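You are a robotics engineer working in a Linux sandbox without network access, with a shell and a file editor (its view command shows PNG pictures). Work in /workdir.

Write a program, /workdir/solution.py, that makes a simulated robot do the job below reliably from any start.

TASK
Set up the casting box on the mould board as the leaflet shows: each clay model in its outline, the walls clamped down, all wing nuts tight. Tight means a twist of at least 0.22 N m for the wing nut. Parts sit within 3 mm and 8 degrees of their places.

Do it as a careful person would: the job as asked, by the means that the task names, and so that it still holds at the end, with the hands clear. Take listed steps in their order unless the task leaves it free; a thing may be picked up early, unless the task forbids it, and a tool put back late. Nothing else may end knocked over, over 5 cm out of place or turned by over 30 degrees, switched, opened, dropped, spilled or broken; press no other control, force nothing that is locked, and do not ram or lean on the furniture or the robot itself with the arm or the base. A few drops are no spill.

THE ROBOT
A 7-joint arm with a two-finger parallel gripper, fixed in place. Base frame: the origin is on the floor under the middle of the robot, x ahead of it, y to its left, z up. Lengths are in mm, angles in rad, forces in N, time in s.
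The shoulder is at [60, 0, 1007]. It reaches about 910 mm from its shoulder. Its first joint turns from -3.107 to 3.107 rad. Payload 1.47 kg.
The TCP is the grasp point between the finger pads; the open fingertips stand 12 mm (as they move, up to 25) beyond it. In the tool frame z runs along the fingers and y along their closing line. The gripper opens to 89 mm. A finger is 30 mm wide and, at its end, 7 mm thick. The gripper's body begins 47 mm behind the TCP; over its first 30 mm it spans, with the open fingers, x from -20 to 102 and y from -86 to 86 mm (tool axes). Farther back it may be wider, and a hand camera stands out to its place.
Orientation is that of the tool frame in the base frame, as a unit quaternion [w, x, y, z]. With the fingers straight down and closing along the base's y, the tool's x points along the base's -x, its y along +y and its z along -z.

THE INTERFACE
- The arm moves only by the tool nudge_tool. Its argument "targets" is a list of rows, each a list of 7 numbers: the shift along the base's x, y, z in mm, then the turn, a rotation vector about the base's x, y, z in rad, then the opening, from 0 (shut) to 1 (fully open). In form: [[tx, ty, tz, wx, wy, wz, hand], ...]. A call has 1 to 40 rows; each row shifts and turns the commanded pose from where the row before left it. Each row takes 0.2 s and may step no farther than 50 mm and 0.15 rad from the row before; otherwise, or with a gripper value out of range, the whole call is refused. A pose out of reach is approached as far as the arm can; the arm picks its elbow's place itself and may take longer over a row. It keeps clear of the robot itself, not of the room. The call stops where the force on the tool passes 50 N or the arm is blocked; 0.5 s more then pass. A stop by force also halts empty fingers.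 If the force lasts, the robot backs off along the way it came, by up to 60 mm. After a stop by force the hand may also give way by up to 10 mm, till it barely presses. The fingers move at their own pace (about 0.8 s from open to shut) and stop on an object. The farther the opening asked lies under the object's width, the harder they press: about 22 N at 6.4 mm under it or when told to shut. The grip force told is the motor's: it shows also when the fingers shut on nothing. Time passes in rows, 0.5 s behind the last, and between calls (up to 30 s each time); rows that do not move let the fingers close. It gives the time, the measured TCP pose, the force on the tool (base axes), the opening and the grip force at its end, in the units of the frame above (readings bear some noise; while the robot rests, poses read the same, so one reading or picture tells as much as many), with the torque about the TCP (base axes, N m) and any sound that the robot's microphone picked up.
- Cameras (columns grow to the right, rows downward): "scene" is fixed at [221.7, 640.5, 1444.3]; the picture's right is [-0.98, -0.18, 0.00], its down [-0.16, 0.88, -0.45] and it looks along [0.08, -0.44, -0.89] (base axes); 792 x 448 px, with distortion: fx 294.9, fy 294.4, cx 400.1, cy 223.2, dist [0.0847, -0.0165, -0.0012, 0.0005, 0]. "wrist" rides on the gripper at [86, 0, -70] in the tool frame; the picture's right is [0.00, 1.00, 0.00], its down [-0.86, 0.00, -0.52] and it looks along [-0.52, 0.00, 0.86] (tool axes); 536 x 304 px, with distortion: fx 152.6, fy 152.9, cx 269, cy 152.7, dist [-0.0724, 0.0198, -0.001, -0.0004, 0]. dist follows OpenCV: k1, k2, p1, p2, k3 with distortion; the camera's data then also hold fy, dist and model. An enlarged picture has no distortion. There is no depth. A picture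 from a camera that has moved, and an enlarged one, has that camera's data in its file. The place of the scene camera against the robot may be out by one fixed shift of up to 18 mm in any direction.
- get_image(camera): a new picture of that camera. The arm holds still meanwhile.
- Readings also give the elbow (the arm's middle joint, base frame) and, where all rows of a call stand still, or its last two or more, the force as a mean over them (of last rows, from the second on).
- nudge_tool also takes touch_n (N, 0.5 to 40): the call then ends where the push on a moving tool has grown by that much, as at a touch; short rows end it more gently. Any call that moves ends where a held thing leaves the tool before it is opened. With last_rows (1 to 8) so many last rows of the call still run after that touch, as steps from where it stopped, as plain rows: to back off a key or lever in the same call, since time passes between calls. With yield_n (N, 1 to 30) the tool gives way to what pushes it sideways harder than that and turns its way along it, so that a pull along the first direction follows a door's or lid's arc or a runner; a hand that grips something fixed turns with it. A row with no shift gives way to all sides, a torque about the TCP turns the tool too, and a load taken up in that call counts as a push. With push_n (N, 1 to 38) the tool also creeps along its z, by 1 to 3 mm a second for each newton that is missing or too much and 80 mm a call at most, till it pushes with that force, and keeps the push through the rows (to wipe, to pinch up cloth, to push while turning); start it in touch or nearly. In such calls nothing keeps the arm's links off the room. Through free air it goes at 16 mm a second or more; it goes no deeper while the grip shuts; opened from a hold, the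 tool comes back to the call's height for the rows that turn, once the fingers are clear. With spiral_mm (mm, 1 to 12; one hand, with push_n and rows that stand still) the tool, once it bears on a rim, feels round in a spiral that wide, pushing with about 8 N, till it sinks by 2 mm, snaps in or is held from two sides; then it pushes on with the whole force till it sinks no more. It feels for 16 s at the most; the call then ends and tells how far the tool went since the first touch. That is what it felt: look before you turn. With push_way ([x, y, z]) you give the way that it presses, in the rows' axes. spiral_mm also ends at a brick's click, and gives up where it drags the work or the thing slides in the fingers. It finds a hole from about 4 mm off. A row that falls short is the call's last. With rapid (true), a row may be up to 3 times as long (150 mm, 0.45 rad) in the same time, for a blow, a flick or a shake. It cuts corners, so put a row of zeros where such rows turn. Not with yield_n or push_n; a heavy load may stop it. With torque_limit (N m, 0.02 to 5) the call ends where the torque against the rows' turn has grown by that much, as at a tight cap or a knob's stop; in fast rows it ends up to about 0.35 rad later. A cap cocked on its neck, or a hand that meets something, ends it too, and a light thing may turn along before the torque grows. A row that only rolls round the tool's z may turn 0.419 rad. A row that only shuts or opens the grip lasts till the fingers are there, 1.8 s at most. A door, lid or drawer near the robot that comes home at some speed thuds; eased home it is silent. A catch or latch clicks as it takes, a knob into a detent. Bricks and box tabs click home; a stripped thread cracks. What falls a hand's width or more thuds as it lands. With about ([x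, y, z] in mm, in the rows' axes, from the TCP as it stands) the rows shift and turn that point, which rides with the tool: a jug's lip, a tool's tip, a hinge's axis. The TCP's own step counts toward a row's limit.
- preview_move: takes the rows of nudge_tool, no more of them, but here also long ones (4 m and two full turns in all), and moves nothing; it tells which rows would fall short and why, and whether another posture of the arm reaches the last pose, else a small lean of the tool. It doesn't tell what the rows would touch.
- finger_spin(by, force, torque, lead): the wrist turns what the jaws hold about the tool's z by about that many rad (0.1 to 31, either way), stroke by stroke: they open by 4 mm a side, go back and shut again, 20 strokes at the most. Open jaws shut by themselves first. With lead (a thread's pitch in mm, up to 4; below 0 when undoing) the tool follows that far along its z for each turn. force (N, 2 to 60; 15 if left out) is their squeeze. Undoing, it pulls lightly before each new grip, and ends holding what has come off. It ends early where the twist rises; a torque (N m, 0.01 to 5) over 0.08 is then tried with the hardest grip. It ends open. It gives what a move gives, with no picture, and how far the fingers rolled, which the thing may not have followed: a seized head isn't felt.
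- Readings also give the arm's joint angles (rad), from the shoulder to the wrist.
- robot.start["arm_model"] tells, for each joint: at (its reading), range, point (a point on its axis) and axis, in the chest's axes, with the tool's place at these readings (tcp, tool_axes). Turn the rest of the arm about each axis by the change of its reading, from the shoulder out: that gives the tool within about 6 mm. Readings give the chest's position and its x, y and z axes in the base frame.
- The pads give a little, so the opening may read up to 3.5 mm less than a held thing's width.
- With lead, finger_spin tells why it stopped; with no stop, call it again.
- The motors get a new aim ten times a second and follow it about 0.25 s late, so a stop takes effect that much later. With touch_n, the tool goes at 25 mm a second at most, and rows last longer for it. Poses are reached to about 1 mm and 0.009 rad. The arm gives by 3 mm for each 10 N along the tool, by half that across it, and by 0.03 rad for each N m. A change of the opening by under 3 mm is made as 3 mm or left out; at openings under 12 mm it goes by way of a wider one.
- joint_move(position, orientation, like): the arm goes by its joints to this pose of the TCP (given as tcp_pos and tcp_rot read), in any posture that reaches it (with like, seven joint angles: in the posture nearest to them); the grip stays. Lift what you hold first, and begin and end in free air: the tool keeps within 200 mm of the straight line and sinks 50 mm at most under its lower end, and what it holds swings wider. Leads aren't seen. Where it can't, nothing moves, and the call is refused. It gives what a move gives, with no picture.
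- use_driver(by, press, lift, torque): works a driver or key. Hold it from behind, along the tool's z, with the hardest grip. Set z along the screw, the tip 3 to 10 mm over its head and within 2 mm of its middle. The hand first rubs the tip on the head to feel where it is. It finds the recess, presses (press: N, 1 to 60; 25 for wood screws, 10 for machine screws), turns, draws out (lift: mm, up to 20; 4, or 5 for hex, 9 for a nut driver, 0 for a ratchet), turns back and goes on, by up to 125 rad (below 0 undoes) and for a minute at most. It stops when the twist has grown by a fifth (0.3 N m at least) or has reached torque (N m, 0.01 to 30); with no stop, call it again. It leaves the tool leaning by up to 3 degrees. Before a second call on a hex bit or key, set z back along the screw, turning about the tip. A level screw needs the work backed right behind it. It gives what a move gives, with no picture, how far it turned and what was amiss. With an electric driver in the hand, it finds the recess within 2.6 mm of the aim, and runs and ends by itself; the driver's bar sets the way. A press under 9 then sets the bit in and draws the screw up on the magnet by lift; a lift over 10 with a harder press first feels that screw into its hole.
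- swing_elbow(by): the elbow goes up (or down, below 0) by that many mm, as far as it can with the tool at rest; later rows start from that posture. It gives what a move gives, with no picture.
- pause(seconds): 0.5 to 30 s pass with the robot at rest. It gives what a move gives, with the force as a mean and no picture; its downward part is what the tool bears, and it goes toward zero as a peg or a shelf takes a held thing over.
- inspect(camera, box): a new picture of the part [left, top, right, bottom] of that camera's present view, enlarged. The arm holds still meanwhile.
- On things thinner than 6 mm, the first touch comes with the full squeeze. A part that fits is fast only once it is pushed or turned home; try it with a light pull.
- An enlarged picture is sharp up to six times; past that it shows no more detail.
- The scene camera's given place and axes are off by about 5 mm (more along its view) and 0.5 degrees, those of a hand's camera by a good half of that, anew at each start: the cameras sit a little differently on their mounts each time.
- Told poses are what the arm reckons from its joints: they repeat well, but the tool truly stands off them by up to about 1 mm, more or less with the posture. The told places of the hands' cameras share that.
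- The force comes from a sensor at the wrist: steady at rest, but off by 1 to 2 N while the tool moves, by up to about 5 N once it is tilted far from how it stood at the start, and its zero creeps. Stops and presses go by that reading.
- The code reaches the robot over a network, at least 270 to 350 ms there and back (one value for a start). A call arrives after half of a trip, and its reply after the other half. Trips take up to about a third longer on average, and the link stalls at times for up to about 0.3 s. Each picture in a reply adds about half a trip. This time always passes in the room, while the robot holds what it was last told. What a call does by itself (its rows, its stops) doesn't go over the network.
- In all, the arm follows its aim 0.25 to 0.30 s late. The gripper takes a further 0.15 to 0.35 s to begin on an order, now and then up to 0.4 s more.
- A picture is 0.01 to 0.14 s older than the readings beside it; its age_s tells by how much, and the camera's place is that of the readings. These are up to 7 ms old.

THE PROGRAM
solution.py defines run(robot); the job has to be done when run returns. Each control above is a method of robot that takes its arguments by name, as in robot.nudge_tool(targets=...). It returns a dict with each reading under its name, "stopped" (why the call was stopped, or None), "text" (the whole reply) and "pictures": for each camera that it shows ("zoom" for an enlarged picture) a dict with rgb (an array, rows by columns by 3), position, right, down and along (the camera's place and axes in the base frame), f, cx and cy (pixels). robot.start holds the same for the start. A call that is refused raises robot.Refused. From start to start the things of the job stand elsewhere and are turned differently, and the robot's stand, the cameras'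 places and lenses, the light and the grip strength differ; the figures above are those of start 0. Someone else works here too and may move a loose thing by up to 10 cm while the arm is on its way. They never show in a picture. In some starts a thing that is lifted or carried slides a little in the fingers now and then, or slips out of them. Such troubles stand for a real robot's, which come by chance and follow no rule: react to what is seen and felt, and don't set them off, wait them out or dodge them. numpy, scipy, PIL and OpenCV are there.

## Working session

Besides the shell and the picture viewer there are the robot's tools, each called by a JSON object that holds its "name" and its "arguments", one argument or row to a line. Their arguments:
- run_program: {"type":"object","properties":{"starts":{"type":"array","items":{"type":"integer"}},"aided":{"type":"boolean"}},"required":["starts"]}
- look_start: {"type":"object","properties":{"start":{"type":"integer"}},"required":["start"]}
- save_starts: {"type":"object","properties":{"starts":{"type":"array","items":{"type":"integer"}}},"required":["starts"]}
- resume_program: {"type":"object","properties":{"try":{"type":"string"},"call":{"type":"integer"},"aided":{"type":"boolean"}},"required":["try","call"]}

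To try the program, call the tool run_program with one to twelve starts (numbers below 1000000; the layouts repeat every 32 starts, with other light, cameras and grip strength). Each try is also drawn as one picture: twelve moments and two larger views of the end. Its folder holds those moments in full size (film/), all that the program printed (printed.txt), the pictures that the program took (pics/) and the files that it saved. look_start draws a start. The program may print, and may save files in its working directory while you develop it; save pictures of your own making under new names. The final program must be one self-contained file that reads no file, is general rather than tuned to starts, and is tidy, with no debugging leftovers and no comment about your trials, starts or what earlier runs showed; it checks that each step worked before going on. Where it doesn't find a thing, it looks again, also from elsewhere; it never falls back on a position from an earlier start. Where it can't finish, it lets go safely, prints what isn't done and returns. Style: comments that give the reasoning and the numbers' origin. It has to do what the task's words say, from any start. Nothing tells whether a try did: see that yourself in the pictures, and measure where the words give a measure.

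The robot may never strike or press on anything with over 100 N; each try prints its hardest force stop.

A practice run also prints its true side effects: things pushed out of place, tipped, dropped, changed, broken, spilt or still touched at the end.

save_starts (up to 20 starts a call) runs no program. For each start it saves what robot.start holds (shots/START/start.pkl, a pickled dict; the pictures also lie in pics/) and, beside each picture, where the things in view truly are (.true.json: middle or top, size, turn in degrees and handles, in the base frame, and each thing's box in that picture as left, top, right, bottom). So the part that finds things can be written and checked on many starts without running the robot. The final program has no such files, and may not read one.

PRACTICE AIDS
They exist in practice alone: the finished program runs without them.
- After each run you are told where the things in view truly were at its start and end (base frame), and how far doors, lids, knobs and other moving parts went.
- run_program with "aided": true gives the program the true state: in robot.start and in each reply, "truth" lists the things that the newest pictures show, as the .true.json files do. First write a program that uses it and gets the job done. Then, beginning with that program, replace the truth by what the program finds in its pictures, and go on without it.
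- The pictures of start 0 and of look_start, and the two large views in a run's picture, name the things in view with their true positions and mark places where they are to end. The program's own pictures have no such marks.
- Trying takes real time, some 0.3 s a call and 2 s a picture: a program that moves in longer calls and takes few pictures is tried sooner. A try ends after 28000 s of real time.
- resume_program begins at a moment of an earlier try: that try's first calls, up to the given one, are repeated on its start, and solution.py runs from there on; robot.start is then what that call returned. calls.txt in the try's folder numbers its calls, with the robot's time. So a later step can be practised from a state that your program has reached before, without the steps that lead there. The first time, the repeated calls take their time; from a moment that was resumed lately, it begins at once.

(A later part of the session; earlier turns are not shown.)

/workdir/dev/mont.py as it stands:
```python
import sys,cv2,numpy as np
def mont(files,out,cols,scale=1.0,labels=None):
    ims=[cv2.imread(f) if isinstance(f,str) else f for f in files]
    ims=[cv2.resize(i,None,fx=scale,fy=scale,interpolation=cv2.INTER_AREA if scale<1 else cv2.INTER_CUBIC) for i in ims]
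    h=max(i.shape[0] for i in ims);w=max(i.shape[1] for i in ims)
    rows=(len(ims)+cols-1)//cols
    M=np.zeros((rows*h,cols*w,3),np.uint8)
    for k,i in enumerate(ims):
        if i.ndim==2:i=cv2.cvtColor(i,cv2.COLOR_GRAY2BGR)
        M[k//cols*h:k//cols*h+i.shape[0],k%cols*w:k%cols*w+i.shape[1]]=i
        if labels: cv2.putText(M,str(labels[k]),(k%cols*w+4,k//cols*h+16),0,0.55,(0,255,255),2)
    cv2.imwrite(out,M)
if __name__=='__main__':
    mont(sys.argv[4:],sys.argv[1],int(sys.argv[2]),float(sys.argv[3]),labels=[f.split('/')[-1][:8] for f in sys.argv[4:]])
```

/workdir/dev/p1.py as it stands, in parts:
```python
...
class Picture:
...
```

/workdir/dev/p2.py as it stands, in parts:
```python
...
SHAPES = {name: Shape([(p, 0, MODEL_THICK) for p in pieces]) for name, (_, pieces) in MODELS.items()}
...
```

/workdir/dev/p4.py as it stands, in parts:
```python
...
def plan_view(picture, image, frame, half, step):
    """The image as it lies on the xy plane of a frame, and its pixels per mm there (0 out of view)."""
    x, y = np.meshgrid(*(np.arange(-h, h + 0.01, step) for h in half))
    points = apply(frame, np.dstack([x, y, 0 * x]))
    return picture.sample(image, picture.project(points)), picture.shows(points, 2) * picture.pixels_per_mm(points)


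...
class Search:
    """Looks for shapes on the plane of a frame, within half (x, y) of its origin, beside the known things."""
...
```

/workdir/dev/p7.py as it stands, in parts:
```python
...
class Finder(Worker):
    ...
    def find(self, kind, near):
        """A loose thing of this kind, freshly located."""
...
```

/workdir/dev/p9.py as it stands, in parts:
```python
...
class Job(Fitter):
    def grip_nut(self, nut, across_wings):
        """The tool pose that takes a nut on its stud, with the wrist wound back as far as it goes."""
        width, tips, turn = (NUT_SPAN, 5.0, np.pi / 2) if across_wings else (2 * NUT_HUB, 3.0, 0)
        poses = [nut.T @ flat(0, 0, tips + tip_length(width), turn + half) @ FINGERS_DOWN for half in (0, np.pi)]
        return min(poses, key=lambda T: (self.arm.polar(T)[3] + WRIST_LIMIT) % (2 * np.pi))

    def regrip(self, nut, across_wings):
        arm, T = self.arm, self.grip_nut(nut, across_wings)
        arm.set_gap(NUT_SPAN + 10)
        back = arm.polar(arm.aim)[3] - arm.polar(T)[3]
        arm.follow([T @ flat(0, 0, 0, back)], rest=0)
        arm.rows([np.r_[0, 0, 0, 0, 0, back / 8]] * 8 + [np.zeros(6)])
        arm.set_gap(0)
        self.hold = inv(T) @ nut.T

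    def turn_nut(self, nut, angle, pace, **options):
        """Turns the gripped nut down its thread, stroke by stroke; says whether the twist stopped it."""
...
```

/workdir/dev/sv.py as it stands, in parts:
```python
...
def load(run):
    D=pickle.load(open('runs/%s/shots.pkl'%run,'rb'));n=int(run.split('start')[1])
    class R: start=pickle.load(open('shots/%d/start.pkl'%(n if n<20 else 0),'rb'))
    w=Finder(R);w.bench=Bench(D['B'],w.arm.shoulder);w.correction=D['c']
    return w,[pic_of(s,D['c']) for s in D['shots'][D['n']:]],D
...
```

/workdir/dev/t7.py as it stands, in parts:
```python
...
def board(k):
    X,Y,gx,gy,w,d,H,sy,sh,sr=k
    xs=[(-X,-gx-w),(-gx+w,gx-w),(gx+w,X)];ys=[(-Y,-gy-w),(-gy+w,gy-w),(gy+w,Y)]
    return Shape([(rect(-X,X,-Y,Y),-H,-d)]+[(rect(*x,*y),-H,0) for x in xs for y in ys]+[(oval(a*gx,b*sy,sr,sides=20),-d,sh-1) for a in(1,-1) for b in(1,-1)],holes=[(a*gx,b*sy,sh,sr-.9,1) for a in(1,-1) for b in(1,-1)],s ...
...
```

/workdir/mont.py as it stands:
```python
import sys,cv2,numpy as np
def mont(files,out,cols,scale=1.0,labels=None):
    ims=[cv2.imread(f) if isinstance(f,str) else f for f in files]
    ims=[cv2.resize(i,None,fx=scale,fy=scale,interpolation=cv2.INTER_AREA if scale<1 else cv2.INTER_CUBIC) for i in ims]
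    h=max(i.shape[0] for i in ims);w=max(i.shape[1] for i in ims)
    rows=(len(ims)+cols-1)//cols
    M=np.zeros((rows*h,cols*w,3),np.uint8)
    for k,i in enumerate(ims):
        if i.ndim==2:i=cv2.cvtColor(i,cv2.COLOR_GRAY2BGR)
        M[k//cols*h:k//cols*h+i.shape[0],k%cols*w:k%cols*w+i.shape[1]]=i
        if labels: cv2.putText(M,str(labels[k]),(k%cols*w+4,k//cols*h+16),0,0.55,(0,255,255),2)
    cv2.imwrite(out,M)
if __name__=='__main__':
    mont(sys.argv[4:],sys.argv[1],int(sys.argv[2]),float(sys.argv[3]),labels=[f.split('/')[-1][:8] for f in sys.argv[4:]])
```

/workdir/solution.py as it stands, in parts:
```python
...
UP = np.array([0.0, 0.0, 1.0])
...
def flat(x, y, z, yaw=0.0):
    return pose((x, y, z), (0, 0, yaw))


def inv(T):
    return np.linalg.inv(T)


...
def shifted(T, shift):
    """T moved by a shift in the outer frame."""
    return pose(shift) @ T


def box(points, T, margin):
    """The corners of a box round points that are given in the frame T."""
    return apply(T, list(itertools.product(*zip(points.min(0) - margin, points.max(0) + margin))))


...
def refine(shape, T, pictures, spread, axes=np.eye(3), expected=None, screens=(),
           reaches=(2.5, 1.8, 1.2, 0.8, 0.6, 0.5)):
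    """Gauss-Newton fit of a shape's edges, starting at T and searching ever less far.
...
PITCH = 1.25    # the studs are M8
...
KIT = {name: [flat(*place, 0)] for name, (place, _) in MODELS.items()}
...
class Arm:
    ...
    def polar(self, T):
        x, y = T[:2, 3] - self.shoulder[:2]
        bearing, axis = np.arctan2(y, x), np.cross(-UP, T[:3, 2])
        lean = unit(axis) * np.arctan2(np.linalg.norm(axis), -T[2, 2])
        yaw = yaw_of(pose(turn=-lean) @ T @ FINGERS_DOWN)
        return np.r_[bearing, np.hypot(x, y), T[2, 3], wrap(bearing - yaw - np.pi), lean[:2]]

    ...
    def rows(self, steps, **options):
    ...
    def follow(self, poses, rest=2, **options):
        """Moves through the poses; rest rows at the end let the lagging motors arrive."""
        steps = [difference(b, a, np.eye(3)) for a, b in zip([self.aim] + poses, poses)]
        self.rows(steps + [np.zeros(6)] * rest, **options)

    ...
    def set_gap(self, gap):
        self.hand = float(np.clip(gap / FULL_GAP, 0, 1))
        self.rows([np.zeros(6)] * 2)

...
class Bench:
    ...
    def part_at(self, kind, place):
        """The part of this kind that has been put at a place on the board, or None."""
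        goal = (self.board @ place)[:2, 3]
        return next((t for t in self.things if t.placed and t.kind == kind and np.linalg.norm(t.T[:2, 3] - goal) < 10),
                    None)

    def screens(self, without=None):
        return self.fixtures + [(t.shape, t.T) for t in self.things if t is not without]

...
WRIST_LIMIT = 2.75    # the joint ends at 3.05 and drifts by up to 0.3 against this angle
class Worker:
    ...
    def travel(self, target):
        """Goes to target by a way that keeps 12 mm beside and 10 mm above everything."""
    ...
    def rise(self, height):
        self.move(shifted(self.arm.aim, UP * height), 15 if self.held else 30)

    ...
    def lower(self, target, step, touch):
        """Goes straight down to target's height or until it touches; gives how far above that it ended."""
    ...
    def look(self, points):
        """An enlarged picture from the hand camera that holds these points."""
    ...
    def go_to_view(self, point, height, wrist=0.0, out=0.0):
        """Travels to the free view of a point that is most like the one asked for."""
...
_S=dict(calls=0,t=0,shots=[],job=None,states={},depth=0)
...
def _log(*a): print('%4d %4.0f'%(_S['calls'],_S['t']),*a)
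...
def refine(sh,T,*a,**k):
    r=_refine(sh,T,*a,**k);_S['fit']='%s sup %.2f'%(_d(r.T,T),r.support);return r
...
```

View /workdir/runs/018_start0/film.png

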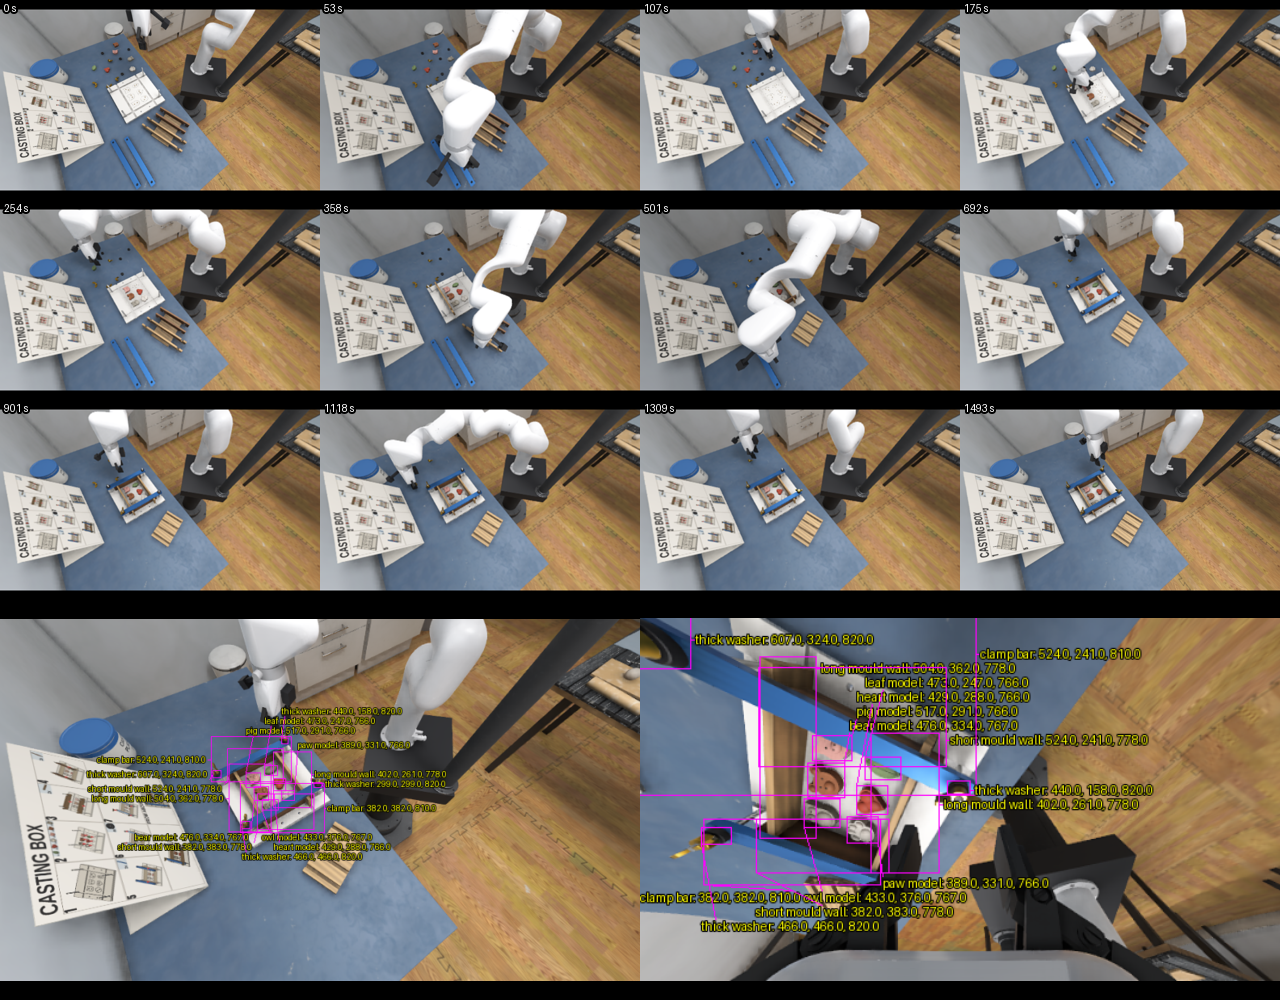

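```bash
cd /workdir && ls -l --time-style=full-iso runs/017_start0 runs/018_start0 solution.py dev/mkres.py | cut -c20-; ls -l --time-style=full-iso runs/017_start0/pics | sed -n '2p;$p'; ls -l --time-style=full-iso runs/018_start0/pics | sed -n '2p;$p'
python3 - <<'EOF'
p=open('dev/p9.py').read()
p=p.replace('''        arm.rows([np.r_[0, 0, 0, 0, 0, back / 8]] * 8 + [np.zeros(6)])
''','''        count = int(abs(back) / 0.4) + 1    # a row that only rolls may turn 0.419 rad
        arm.rows([np.r_[0, 0, 0, 0, 0, back / count]] * count + [np.zeros(6)])
''')
open('dev/p9.py','w').write(p)
EOF
cat > dev/x1.py <<'EOF'

def _see(j,nut):
    j.go_to_view(nut.centre,120,0.0,out=0.36)
    pic=j.look(box(nut.shape.vertices,nut.T,14))
    fit=refine(nut.shape,nut.T,[pic],(0.7,0.7,2,0.003,0.003,0.2),screens=j.bench.screens(nut))
    _log('see',_S['fit'],'z %.2f'%(fit.T[2,3]-j.bench.board[2,3]-66),'pred %.2f'%(nut.T[2,3]-j.bench.board[2,3]-66))
    return fit
def _take(j,nut):
    arm=j.arm;T=j.grip_nut(nut,False)
    arm.set_gap(30);j.travel(shifted(T,UP*32));j.lower(T,4,4);arm.set_gap(0);j.hold=inv(T)@nut.T
    _log('took gap',arm.gap,'F',arm.force,'M',arm.torque[2])
def _steps(j,nut,limit,most=60,step=0.15):
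    arm=j.arm;tot=0;out=[]
    for i in range(most):
        j.turn_nut.__func__;st=_TN(j,nut,step,0.05);tot+=step
        out.append('%.2f:%.3f'%(tot,arm.torque[2]))
        if abs(arm.torque[2])>limit: break
    _log('steps',' '.join(out),'z %.2f'%(nut.T[2,3]-j.bench.board[2,3]-66),'F',arm.force,'gap',arm.gap)
def _TN(j,nut,a,pace,**k):
    arm=j.arm
    if WRIST_LIMIT-arm.polar(arm.aim)[3]<a: j.regrip(nut,False)
    start=arm.aim@j.hold
    turns=np.linspace(0,a,int(a/pace)+2)[1:]
    arm.follow([start@flat(0,0,-PITCH*x/2/np.pi,-x)@inv(j.hold) for x in turns],2,**k)
    nut.T=nut.T@flat(0,0,-PITCH*a/2/np.pi,-a)
def _leave(j):
    j.arm.set_gap(32);j.rise(50)
def _main(j):
    nuts=[j.bench.part_at('nut',p) for p in KIT['nut']]
    for n in nuts: _see(j,n)
    a,b=nuts[1],nuts[3]
    _take(j,a);j.turn_nut(a,4.0,0.14,torque_limit=0.06);_steps(j,a,0.15);_leave(j);_see(j,a);_see(j,b)
    _take(j,b);_steps(j,b,0.15,step=0.3);_leave(j);_see(j,b);_see(j,a)
    _take(j,a);_steps(j,a,0.45,step=0.08);_leave(j);_see(j,a)
    _take(j,b);_steps(j,b,0.45,step=0.08);_leave(j);_see(j,b)
    _take(j,a);_steps(j,a,0.45,step=0.08);_leave(j);_see(j,a)
EOF
python3 dev/mkres.py 018_start0 628 dev/x1.py
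```

```text
agent   1598 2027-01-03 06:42:59.816165880 +0000 dev/mkres.py
agent 137261 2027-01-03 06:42:59.995974489 +0000 solution.py



agent     9608 1970-01-01 00:00:00.000000000 +0000 calls.txt
agent     4096 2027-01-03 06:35:44.180185444 +0000 film
agent  1588143 1970-01-01 00:00:00.000000000 +0000 film.png
agent     4096 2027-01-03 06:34:14.793196245 +0000 pics
agent    10934 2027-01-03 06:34:51.154075948 +0000 printed.txt
agent    84388 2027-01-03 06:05:48.074055907 +0000 solution.py
agent 38029477 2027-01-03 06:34:51.172187825 +0000 trace.pkl



agent   14244 1970-01-01 00:00:00.000000000 +0000 calls.txt
agent    4096 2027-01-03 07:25:00.512052679 +0000 film
agent 1707642 1970-01-01 00:00:00.000000000 +0000 film.png
agent    4096 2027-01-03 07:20:35.365894348 +0000 pics
agent    3824 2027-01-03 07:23:54.147372303 +0000 printed.txt
agent  137261 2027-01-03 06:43:36.563531451 +0000 solution.py
agent 8918072 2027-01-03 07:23:54.150645155 +0000 trace.pkl
-rw-r--r-- 1 agent agent    275 1970-01-01 00:00:00.000000000 +0000 000_scene.json
-rw-r--r-- 1 agent agent 171706 1970-01-01 00:00:00.000000000 +0000 475_zoom.png
-rw-r--r-- 1 agent agent    199 1970-01-01 00:00:00.000000000 +0000 344_zoom.json
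-rw-r--r-- 1 agent agent 192653 1970-01-01 00:00:00.000000000 +0000 630_zoom.png
[371, 462, 547, 628]
```

{"name": "resume_program", "arguments": {
  "try": "018_start0",
  "call": 627
}}

```text
start 0: the program ran to its end; ended at 1833 s after 162 calls; force stops 0; side effects: none; picture: runs/019_start0/film.png
truly, at the start (base frame, mm): owl model middle [584.0, 12.0, 749.0], turned 142.0 degrees; bear model middle [745.0, -110.0, 749.0], turned -47.0 degrees; pig model middle [723.0, -30.0, 748.0], turned -159.0 degrees; paw model middle [540.0, 106.0, 748.0], turned 149.0 degrees; heart model middle [720.0, 152.0, 748.0], turned 90.0 degrees; leaf model middle [812.0, 155.0, 748.0], turned 11.0 degrees; long mould wall middle [217.0, 506.0, 772.0], turned -22.0 degrees; short mould wall middle [183.0, 421.0, 772.0], turned -22.0 degrees; clamp bar middle [394.0, 695.0, 746.0], turned -40.0 degrees; long mould wall middle [234.0, 549.0, 772.0], turned -22.0 degrees; short mould wall middle [200.0, 464.0, 772.0], turned -22.0 degrees; clamp bar middle [328.0, 671.0, 746.0], turned -42.0 degrees; thick washer middle [601.0, 162.0, 744.0], turned -74.0 degrees; thick washer middle [631.0, -85.0, 744.0], turned 66.0 degrees; thick washer middle [663.0, 25.0, 744.0], turned -113.0 degrees; thick washer middle [816.0, 2.0, 744.0], turned -112.0 degrees
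truly, at the end (base frame, mm): owl model middle [433.0, 376.0, 767.0], turned -45.0 degrees; bear model middle [476.0, 334.0, 767.0], turned -45.0 degrees; pig model middle [517.0, 291.0, 766.0], turned -45.0 degrees; paw model middle [389.0, 331.0, 766.0], turned -45.0 degrees; heart model middle [429.0, 288.0, 766.0], turned -46.0 degrees; leaf model middle [473.0, 247.0, 766.0], turned -45.0 degrees; long mould wall middle [504.0, 362.0, 778.0], turned 135.0 degrees; short mould wall middle [523.0, 241.0, 778.0], turned -135.0 degrees; clamp bar middle [382.0, 382.0, 810.0], turned 45.0 degrees; long mould wall middle [402.0, 261.0, 778.0], turned 135.0 degrees; short mould wall middle [382.0, 383.0, 778.0], turned -135.0 degrees; clamp bar middle [523.0, 241.0, 810.0], turned 45.0 degrees; thick washer middle [466.0, 466.0, 820.0], turned -111.0 degrees; thick washer middle [299.0, 299.0, 820.0], turned 147.0 degrees; thick washer middle [606.0, 324.0, 820.0], turned -79.0 degrees; thick washer middle [439.0, 158.0, 820.0], turned 12.0 degrees
5 1506 see [ 0.3 -0.5  1.6 -0.  -0.  -2.2] sup 0.84 z 2.82 pred 1.20
 637 1510 see [ 0.2 -0.3  1.6  0.  -0.  -4.3] sup 0.88 z 2.83 pred 1.20
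 641 1522 took gap 16.7 F [-1.8 -1.  -1.9] M -0.02
 642 1525   ! nudge_tool {'torque_limit': 0.06} stopped in row 7: the torque grew by the amount asked; the commanded pose is now the measured one [] gap 16.7 F [-0.6, -0.3, -2.0]
 642 1525   turn 4.0 True z 1.05 tcp 95.2 gap 16.7 F [-0.6 -0.3 -2. ] M -0.05
 700 1638 steps 0.15:-0.020 0.30:-0.010 0.45:-0.020 0.60:0.000 0.75:-0.030 0.90:-0.010 1.05:-0.020 1.20:-0.020 1.35:0.000 1.50:-0.010 1.65:0.020 1.80:0.020 1.95:0.010 2.10:0.010 2.25:0.010 2.40:0.020 2.55:0.030 2.70:0.020 2.85:0.000 3.00:0.000 3.15:0.010 3.30:-0.030 3.45:0.000 3.60:-0.020 3.75:-0.030 3.90:-0.010 4.05:0.000 4.20:-0.010 4.35:-0.020 4.50:-0.010 4.65:0.010 4.80:0.000 4.95:0.010 5.10:0.010 5.25:-0.010 5.40:0.010 5.55:-0.010 5.70:0.000 5.85:0.020 6.00:-0.010 6.15:0.010 6.30:0.020 6.45:0.000 6.60:0.020 6.75:0.010 6.90:0.050 7.05:0.060 7.20:0.060 7.35:0.080 7.50:0.160 z -0.45 F [ 0.3 -0.3 -2.3] gap 16.7
 704 1644 see [-0.6 -0.5  3.7 -0.   0.   2.2] sup 0.56 z 3.24 pred -0.45
 707 1650 see [ 0.1 -0.4  2.2  0.  -0.1 -4.3] sup 0.90 z 3.40 pred 1.20
 711 1660 took gap 16.7 F [-2.8  0.7 -1.7] M 0.0
 730 1707 steps 0.30:0.030 0.60:0.020 0.90:0.030 1.20:0.020 1.50:0.020 1.80:-0.070 2.10:0.030 2.40:0.040 2.70:0.060 3.00:0.080 3.30:0.070 3.60:0.090 3.90:0.070 4.20:0.120 4.50:0.170 z 0.30 F [-0.1 -0.3 -2. ] gap 16.7
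 734 1713 see [-0.3 -0.3  3.   0.   0.  -0.9] sup 0.55 z 3.27 pred 0.30
 736 1718 see [-1.  -0.4  4.4  0.  -0.   1.6] sup 0.51 z 3.94 pred -0.45
 740 1731 took gap 17.3 F [ 0.1 -3.2 -0.9] M 0.3
 741 1733 steps 0.08:0.840 z -0.46 F [ 1.8 -2.7 -2. ] gap 19.2
 745 1742 see [-0.8 -0.5  4.   0.  -0.   0.1] sup 0.52 z 3.58 pred -0.46
 749 1755 took gap 16.7 F [-0.1 -0.4 -1.7] M 0.08
 777 1802 steps 0.08:0.190 0.16:0.140 0.24:0.120 0.32:0.210 0.40:0.210 0.48:0.220 0.56:0.200 0.64:0.150 0.72:0.200 0.80:0.170 0.88:0.180 0.96:0.130 1.04:0.300 1.12:0.140 1.20:0.300 1.28:0.230 1.36:0.160 1.44:0.330 1.52:0.160 1.60:0.170 1.68:0.370 1.76:0.380 1.84:0.280 1.92:0.210 2.00:0.280 2.08:0.430 2.16:0.440 2.24:0.880 z -0.14 F [ 3.2 -0.7 -2.1] gap 18.4
 781 1808 see [-0.  -0.3  2.8  0.  -0.   1.9] sup 0.50 z 2.64 pred -0.14
 785 1822 took gap 19.2 F [-0.6 -1.6 -1.3] M 0.75
 786 1824 steps 0.08:0.960 z -0.48 F [-0.2 -1.8 -1. ] gap 21.7
 790 1833 see [-0.8 -0.6  4.2  0.  -0.  -0.6] sup 0.56 z 3.72 pred -0.48
 790 1833 end, cpu 3
```

```bash
cd /workdir; cat runs/019_start0/printed.txt
```

```text
 630 1497 see [-0.3 -0.4  1.  -0.   0.  -0.6] sup 0.81 z 2.18 pred 1.20
 632 1500 see [-0.4  0.1  0.3 -0.   0.  -0.6] sup 0.83 z 1.49 pred 1.20
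 635 1506 see [ 0.3 -0.5  1.6 -0.  -0.  -2.2] sup 0.84 z 2.82 pred 1.20
 637 1510 see [ 0.2 -0.3  1.6  0.  -0.  -4.3] sup 0.88 z 2.83 pred 1.20
 641 1522 took gap 16.7 F [-1.8 -1.  -1.9] M -0.02
 642 1525   ! nudge_tool {'torque_limit': 0.06} stopped in row 7: the torque grew by the amount asked; the commanded pose is now the measured one [] gap 16.7 F [-0.6, -0.3, -2.0]
 642 1525   turn 4.0 True z 1.05 tcp 95.2 gap 16.7 F [-0.6 -0.3 -2. ] M -0.05
 700 1638 steps 0.15:-0.020 0.30:-0.010 0.45:-0.020 0.60:0.000 0.75:-0.030 0.90:-0.010 1.05:-0.020 1.20:-0.020 1.35:0.000 1.50:-0.010 1.65:0.020 1.80:0.020 1.95:0.010 2.10:0.010 2.25:0.010 2.40:0.020 2.55:0.030 2.70:0.020 2.85:0.000 3.00:0.000 3.15:0.010 3.30:-0.030 3.45:0.000 3.60:-0.020 3.75:-0.030 3.90:-0.010 4.05:0.000 4.20:-0.010 4.35:-0.020 4.50:-0.010 4.65:0.010 4.80:0.000 4.95:0.010 5.10:0.010 5.25:-0.010 5.40:0.010 5.55:-0.010 5.70:0.000 5.85:0.020 6.00:-0.010 6.15:0.010 6.30:0.020 6.45:0.000 6.60:0.020 6.75:0.010 6.90:0.050 7.05:0.060 7.20:0.060 7.35:0.080 7.50:0.160 z -0.45 F [ 0.3 -0.3 -2.3] gap 16.7
 704 1644 see [-0.6 -0.5  3.7 -0.   0.   2.2] sup 0.56 z 3.24 pred -0.45
 707 1650 see [ 0.1 -0.4  2.2  0.  -0.1 -4.3] sup 0.90 z 3.40 pred 1.20
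 711 1660 took gap 16.7 F [-2.8  0.7 -1.7] M 0.0
 730 1707 steps 0.30:0.030 0.60:0.020 0.90:0.030 1.20:0.020 1.50:0.020 1.80:-0.070 2.10:0.030 2.40:0.040 2.70:0.060 3.00:0.080 3.30:0.070 3.60:0.090 3.90:0.070 4.20:0.120 4.50:0.170 z 0.30 F [-0.1 -0.3 -2. ] gap 16.7
 734 1713 see [-0.3 -0.3  3.   0.   0.  -0.9] sup 0.55 z 3.27 pred 0.30
 736 1718 see [-1.  -0.4  4.4  0.  -0.   1.6] sup 0.51 z 3.94 pred -0.45
 740 1731 took gap 17.3 F [ 0.1 -3.2 -0.9] M 0.3
 741 1733 steps 0.08:0.840 z -0.46 F [ 1.8 -2.7 -2. ] gap 19.2
 745 1742 see [-0.8 -0.5  4.   0.  -0.   0.1] sup 0.52 z 3.58 pred -0.46
 749 1755 took gap 16.7 F [-0.1 -0.4 -1.7] M 0.08
 777 1802 steps 0.08:0.190 0.16:0.140 0.24:0.120 0.32:0.210 0.40:0.210 0.48:0.220 0.56:0.200 0.64:0.150 0.72:0.200 0.80:0.170 0.88:0.180 0.96:0.130 1.04:0.300 1.12:0.140 1.20:0.300 1.28:0.230 1.36:0.160 1.44:0.330 1.52:0.160 1.60:0.170 1.68:0.370 1.76:0.380 1.84:0.280 1.92:0.210 2.00:0.280 2.08:0.430 2.16:0.440 2.24:0.880 z -0.14 F [ 3.2 -0.7 -2.1] gap 18.4
 781 1808 see [-0.  -0.3  2.8  0.  -0.   1.9] sup 0.50 z 2.64 pred -0.14
 785 1822 took gap 19.2 F [-0.6 -1.6 -1.3] M 0.75
 786 1824 steps 0.08:0.960 z -0.48 F [-0.2 -1.8 -1. ] gap 21.7
 790 1833 see [-0.8 -0.6  4.2  0.  -0.  -0.6] sup 0.56 z 3.72 pred -0.48
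 790 1833 end, cpu 3
```

```bash
cd /workdir && ls runs/019_start0/pics | grep png | tail -14; cat dev/all.py; python3 - <<'EOF'
import pickle,cv2,numpy as np
tr=pickle.load(open('runs/019_start0/trace.pkl','rb'))
ims=[]
for s in tr['shots']:
    im=cv2.resize(s['rgb'],None,fx=0.8,fy=0.8,interpolation=cv2.INTER_AREA)[:,:,::-1].copy()
    cv2.putText(im,str(s['call']),(5,20),0,0.7,(0,255,255),2);ims.append(im)
    print(s['call'],s['rgb'].shape,s['f'])
h,w=ims[0].shape[:2]
ims=[cv2.resize(i,(w,h)) for i in ims]
while len(ims)%3: ims.append(np.zeros_like(ims[0]))
cv2.imwrite('/tmp/m.png',np.vstack([np.hstack(ims[i:i+3]) for i in range(0,len(ims),3)]))
EOF
```

```text
689_zoom.png
691_zoom.png
694_zoom.png
696_zoom.png
765_zoom.png
768_zoom.png
796_zoom.png
798_zoom.png
807_zoom.png
844_zoom.png
853_zoom.png
import pickle,sys,json,glob,time,os
_here=os.path.dirname(os.path.abspath(__file__))
for _f in sorted(glob.glob(_here+'/p[0-9].py')): exec(compile(open(_f).read(),_f,'exec'))
from mont import mont
np.set_printoptions(precision=2,suppress=True,linewidth=200)
def draw(pic,items,screens=(),k=2,crop=None):
    im=cv2.resize(pic.rgb[...,::-1],None,fx=k,fy=k,interpolation=cv2.INTER_CUBIC)
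    for sh,T in items:
        s=sh.edges_seen(T,pic,screens)
        for u in (pic.project(apply(T,sh.point[s]))+.5)*k-.5: cv2.circle(im,(int(round(u[0])),int(round(u[1]))),1 if k>1 else 0,(0,255,0),-1)
    if crop: im=im[:,crop[0]*k:crop[1]*k]
    return im
def truth(n):
    out={}
    for f in glob.glob('shots/%d/pics/*.true.json'%n):
        for t in json.load(open(f))['things']: out[(t['name'],tuple(t['centre']))]=t
    return list(out.values())
630 (306, 536, 3) [294.6 294.6]
632 (306, 536, 3) [483. 483.]
635 (306, 536, 3) [277.7 277.7]
637 (306, 536, 3) [291.3 291.3]
704 (306, 536, 3) [288. 288.]
707 (306, 536, 3) [289.1 289.1]
734 (306, 536, 3) [275.8 275.8]
736 (306, 536, 3) [285.9 285.9]
745 (306, 536, 3) [285.9 285.9]
781 (306, 536, 3) [274.9 274.9]
790 (306, 536, 3) [284.9 284.9]
```

View /tmp/m.png

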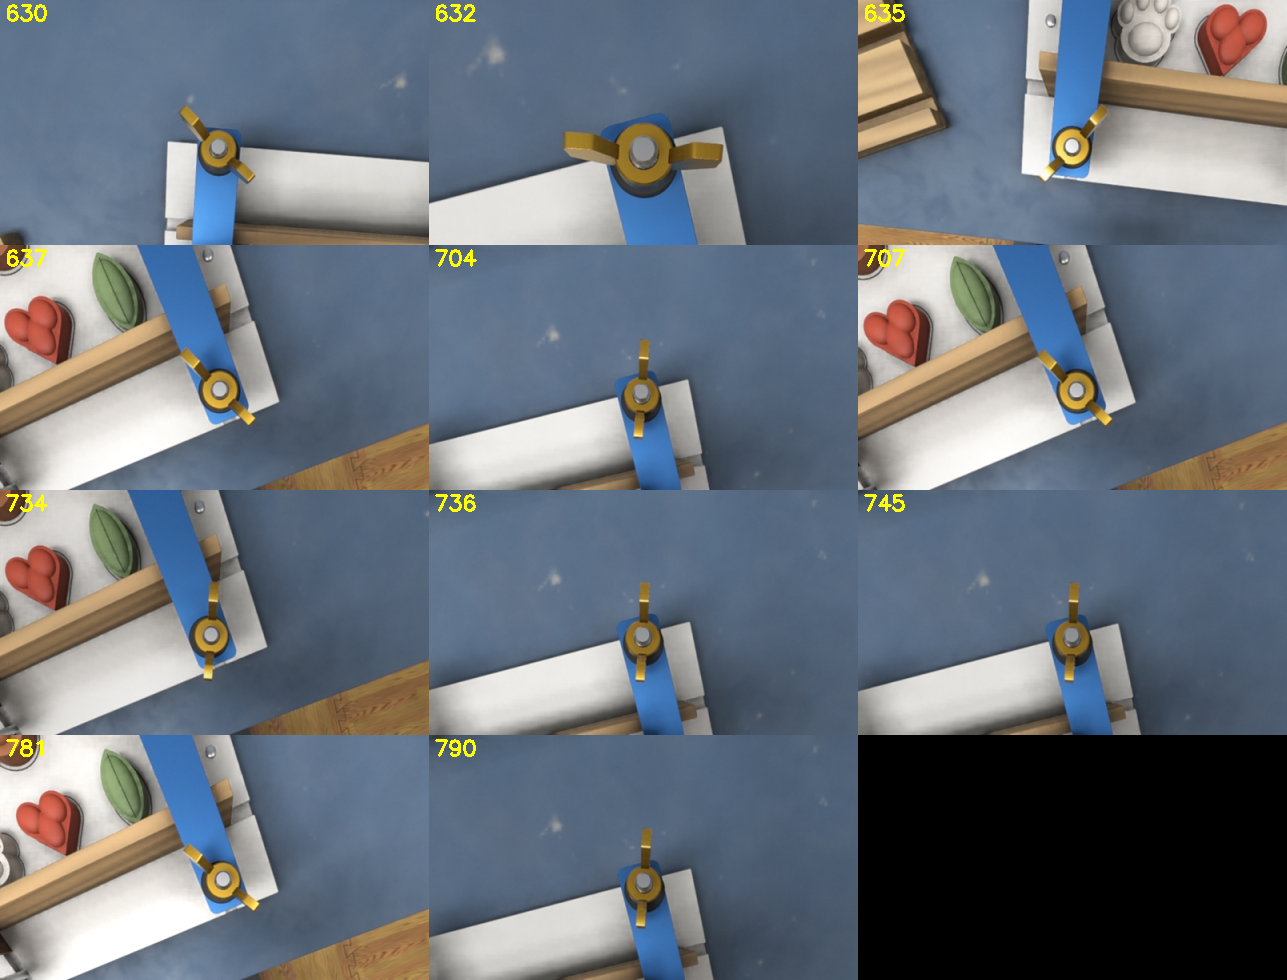

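```bash
cd /workdir && python3 - <<'EOF'
import pickle,cv2,numpy as np
tr=pickle.load(open('runs/017_start0/trace.pkl','rb'))
ims=[]
for s in tr['shots']:
    if s['call'] in (105,116,123,126,127,128):
        im=cv2.resize(s['rgb'],None,fx=1.5,fy=1.5,interpolation=cv2.INTER_CUBIC)[:,:,::-1].copy()
        cv2.putText(im,str(s['call']),(5,20),0,0.7,(0,255,255),2);ims.append(im)
h,w=ims[0].shape[:2]
ims=[cv2.resize(i,(w,h)) for i in ims]
while len(ims)%2: ims.append(np.zeros_like(ims[0]))
cv2.imwrite('/tmp/m.png',np.vstack([np.hstack(ims[i:i+2]) for i in range(0,len(ims),2)]))
EOF
python3 - <<'EOF'
import json,glob
for n in (0,1,2,3):
    for f in glob.glob('/workdir/shots/%d/pics/*scene*.true.json'%n):
        d=json.load(open(f))
        for t in d['things']:
            if 'leaf' in t['name'] or (n==0 and 'owl' in t['name']): print(n,t)
        if n==0: print([k for k in d])
EOF
```

```text
0 {'name': 'owl model', 'centre': [584.0, 12.0, 749.0], 'size': [34.0, 46.0, 18.0], 'yaw': 142.0, 'tilt': 0, 'foot_top_z': [740.0, 758.0], 'box': [316, 114, 333, 129]}
0 {'name': 'leaf model', 'centre': [812.0, 155.0, 748.0], 'size': [25.0, 46.0, 16.0], 'yaw': 11.0, 'tilt': 0, 'foot_top_z': [740.0, 756.0], 'box': [227, 138, 239, 152]}
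['time_s', 'things']
1 {'name': 'leaf model', 'centre': [612.0, 296.0, 748.0], 'size': [25.0, 46.0, 16.0], 'yaw': -153.0, 'tilt': 0, 'foot_top_z': [740.0, 756.0], 'box': [360, 168, 368, 180]}
2 {'name': 'leaf model', 'centre': [615.0, 255.0, 748.0], 'size': [25.0, 46.0, 16.0], 'yaw': 46.0, 'tilt': 0, 'foot_top_z': [740.0, 756.0], 'box': [363, 120, 373, 137]}
3 {'name': 'leaf model', 'centre': [823.0, 306.0, 748.0], 'size': [25.0, 46.0, 16.0], 'yaw': 100.0, 'tilt': 0, 'foot_top_z': [740.0, 756.0], 'box': [340, 151, 349, 160]}
```

View /tmp/m.png

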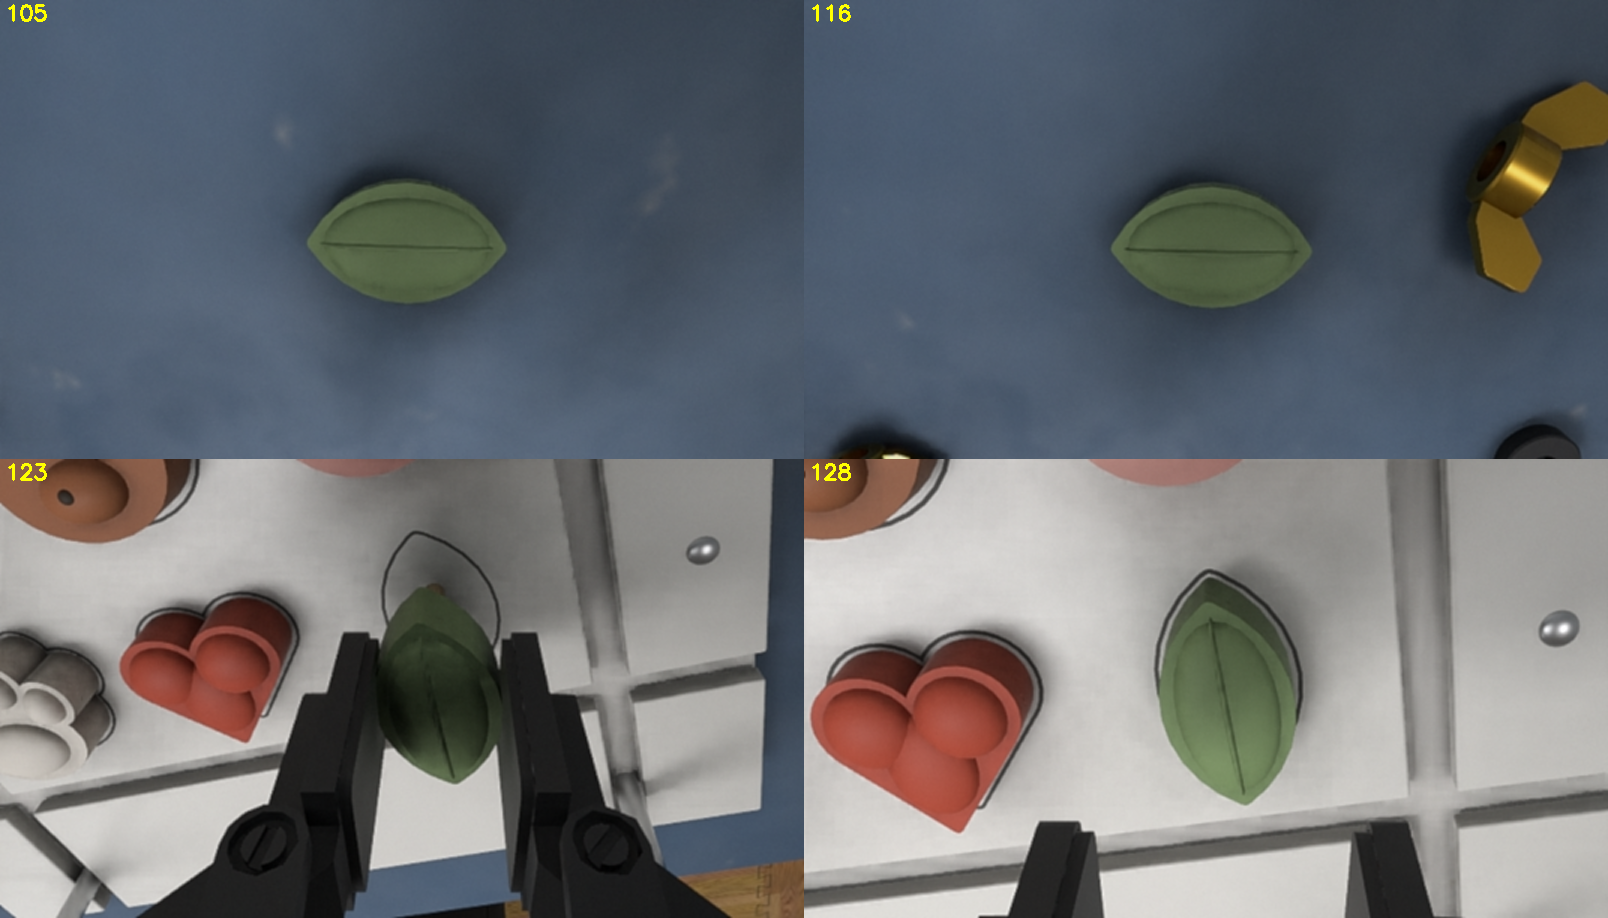

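```bash
cd /workdir && cat > dev/t19.py <<'EOF'
from all import *
tr=pickle.load(open('runs/017_start0/trace.pkl','rb'));st=tr['states'][47]
def pic_of(s):
    d=dict(rgb=s['rgb'],f=s['f'][0],fy=s['f'][1],cx=s['centre'][0]+.5,cy=s['centre'][1]+.5,right=s['told'][:3,0],down=s['told'][:3,1],along=s['told'][:3,2],position=s['told'][:3,3])
    return Picture(d,st['c'])
out=[]
for s in tr['shots']:
    if s['call'] in (105,116):
        p=pic_of(s)
        T=flat(811.6,156.9,740,np.radians(11)) if s['call']==105 else None
        if T is None:
            T=max(Search([p],flat(702.6,130.9,740),(50,50),[]).find('leaf',2),key=lambda f:f[0])[1]
        T=refine(SHAPES['leaf'],T,[p],(3,3,.3,.003,.003,.2)).T
        v,_=plan_view(p,p.rgb,T@flat(0,0,12.5),(18,28),0.08)
        out+= [v[...,::-1],v[::-1,::-1,::-1]]
p=pic_of(tr['shots'][-1]) 
for s in tr['shots'][1:9]:
    p=pic_of(s)
v,_=plan_view(p,p.rgb,st['B']@flat(60,-32,0),(18,28),0.08);out.append(v[...,::-1])
cv2.imwrite('/tmp/m.png',cv2.resize((np.hstack(out).astype(float)*1.5).clip(0,255).astype(np.uint8),None,fx=.7,fy=.7))
EOF
python3 dev/t19.py
```

```text
(no output)
```

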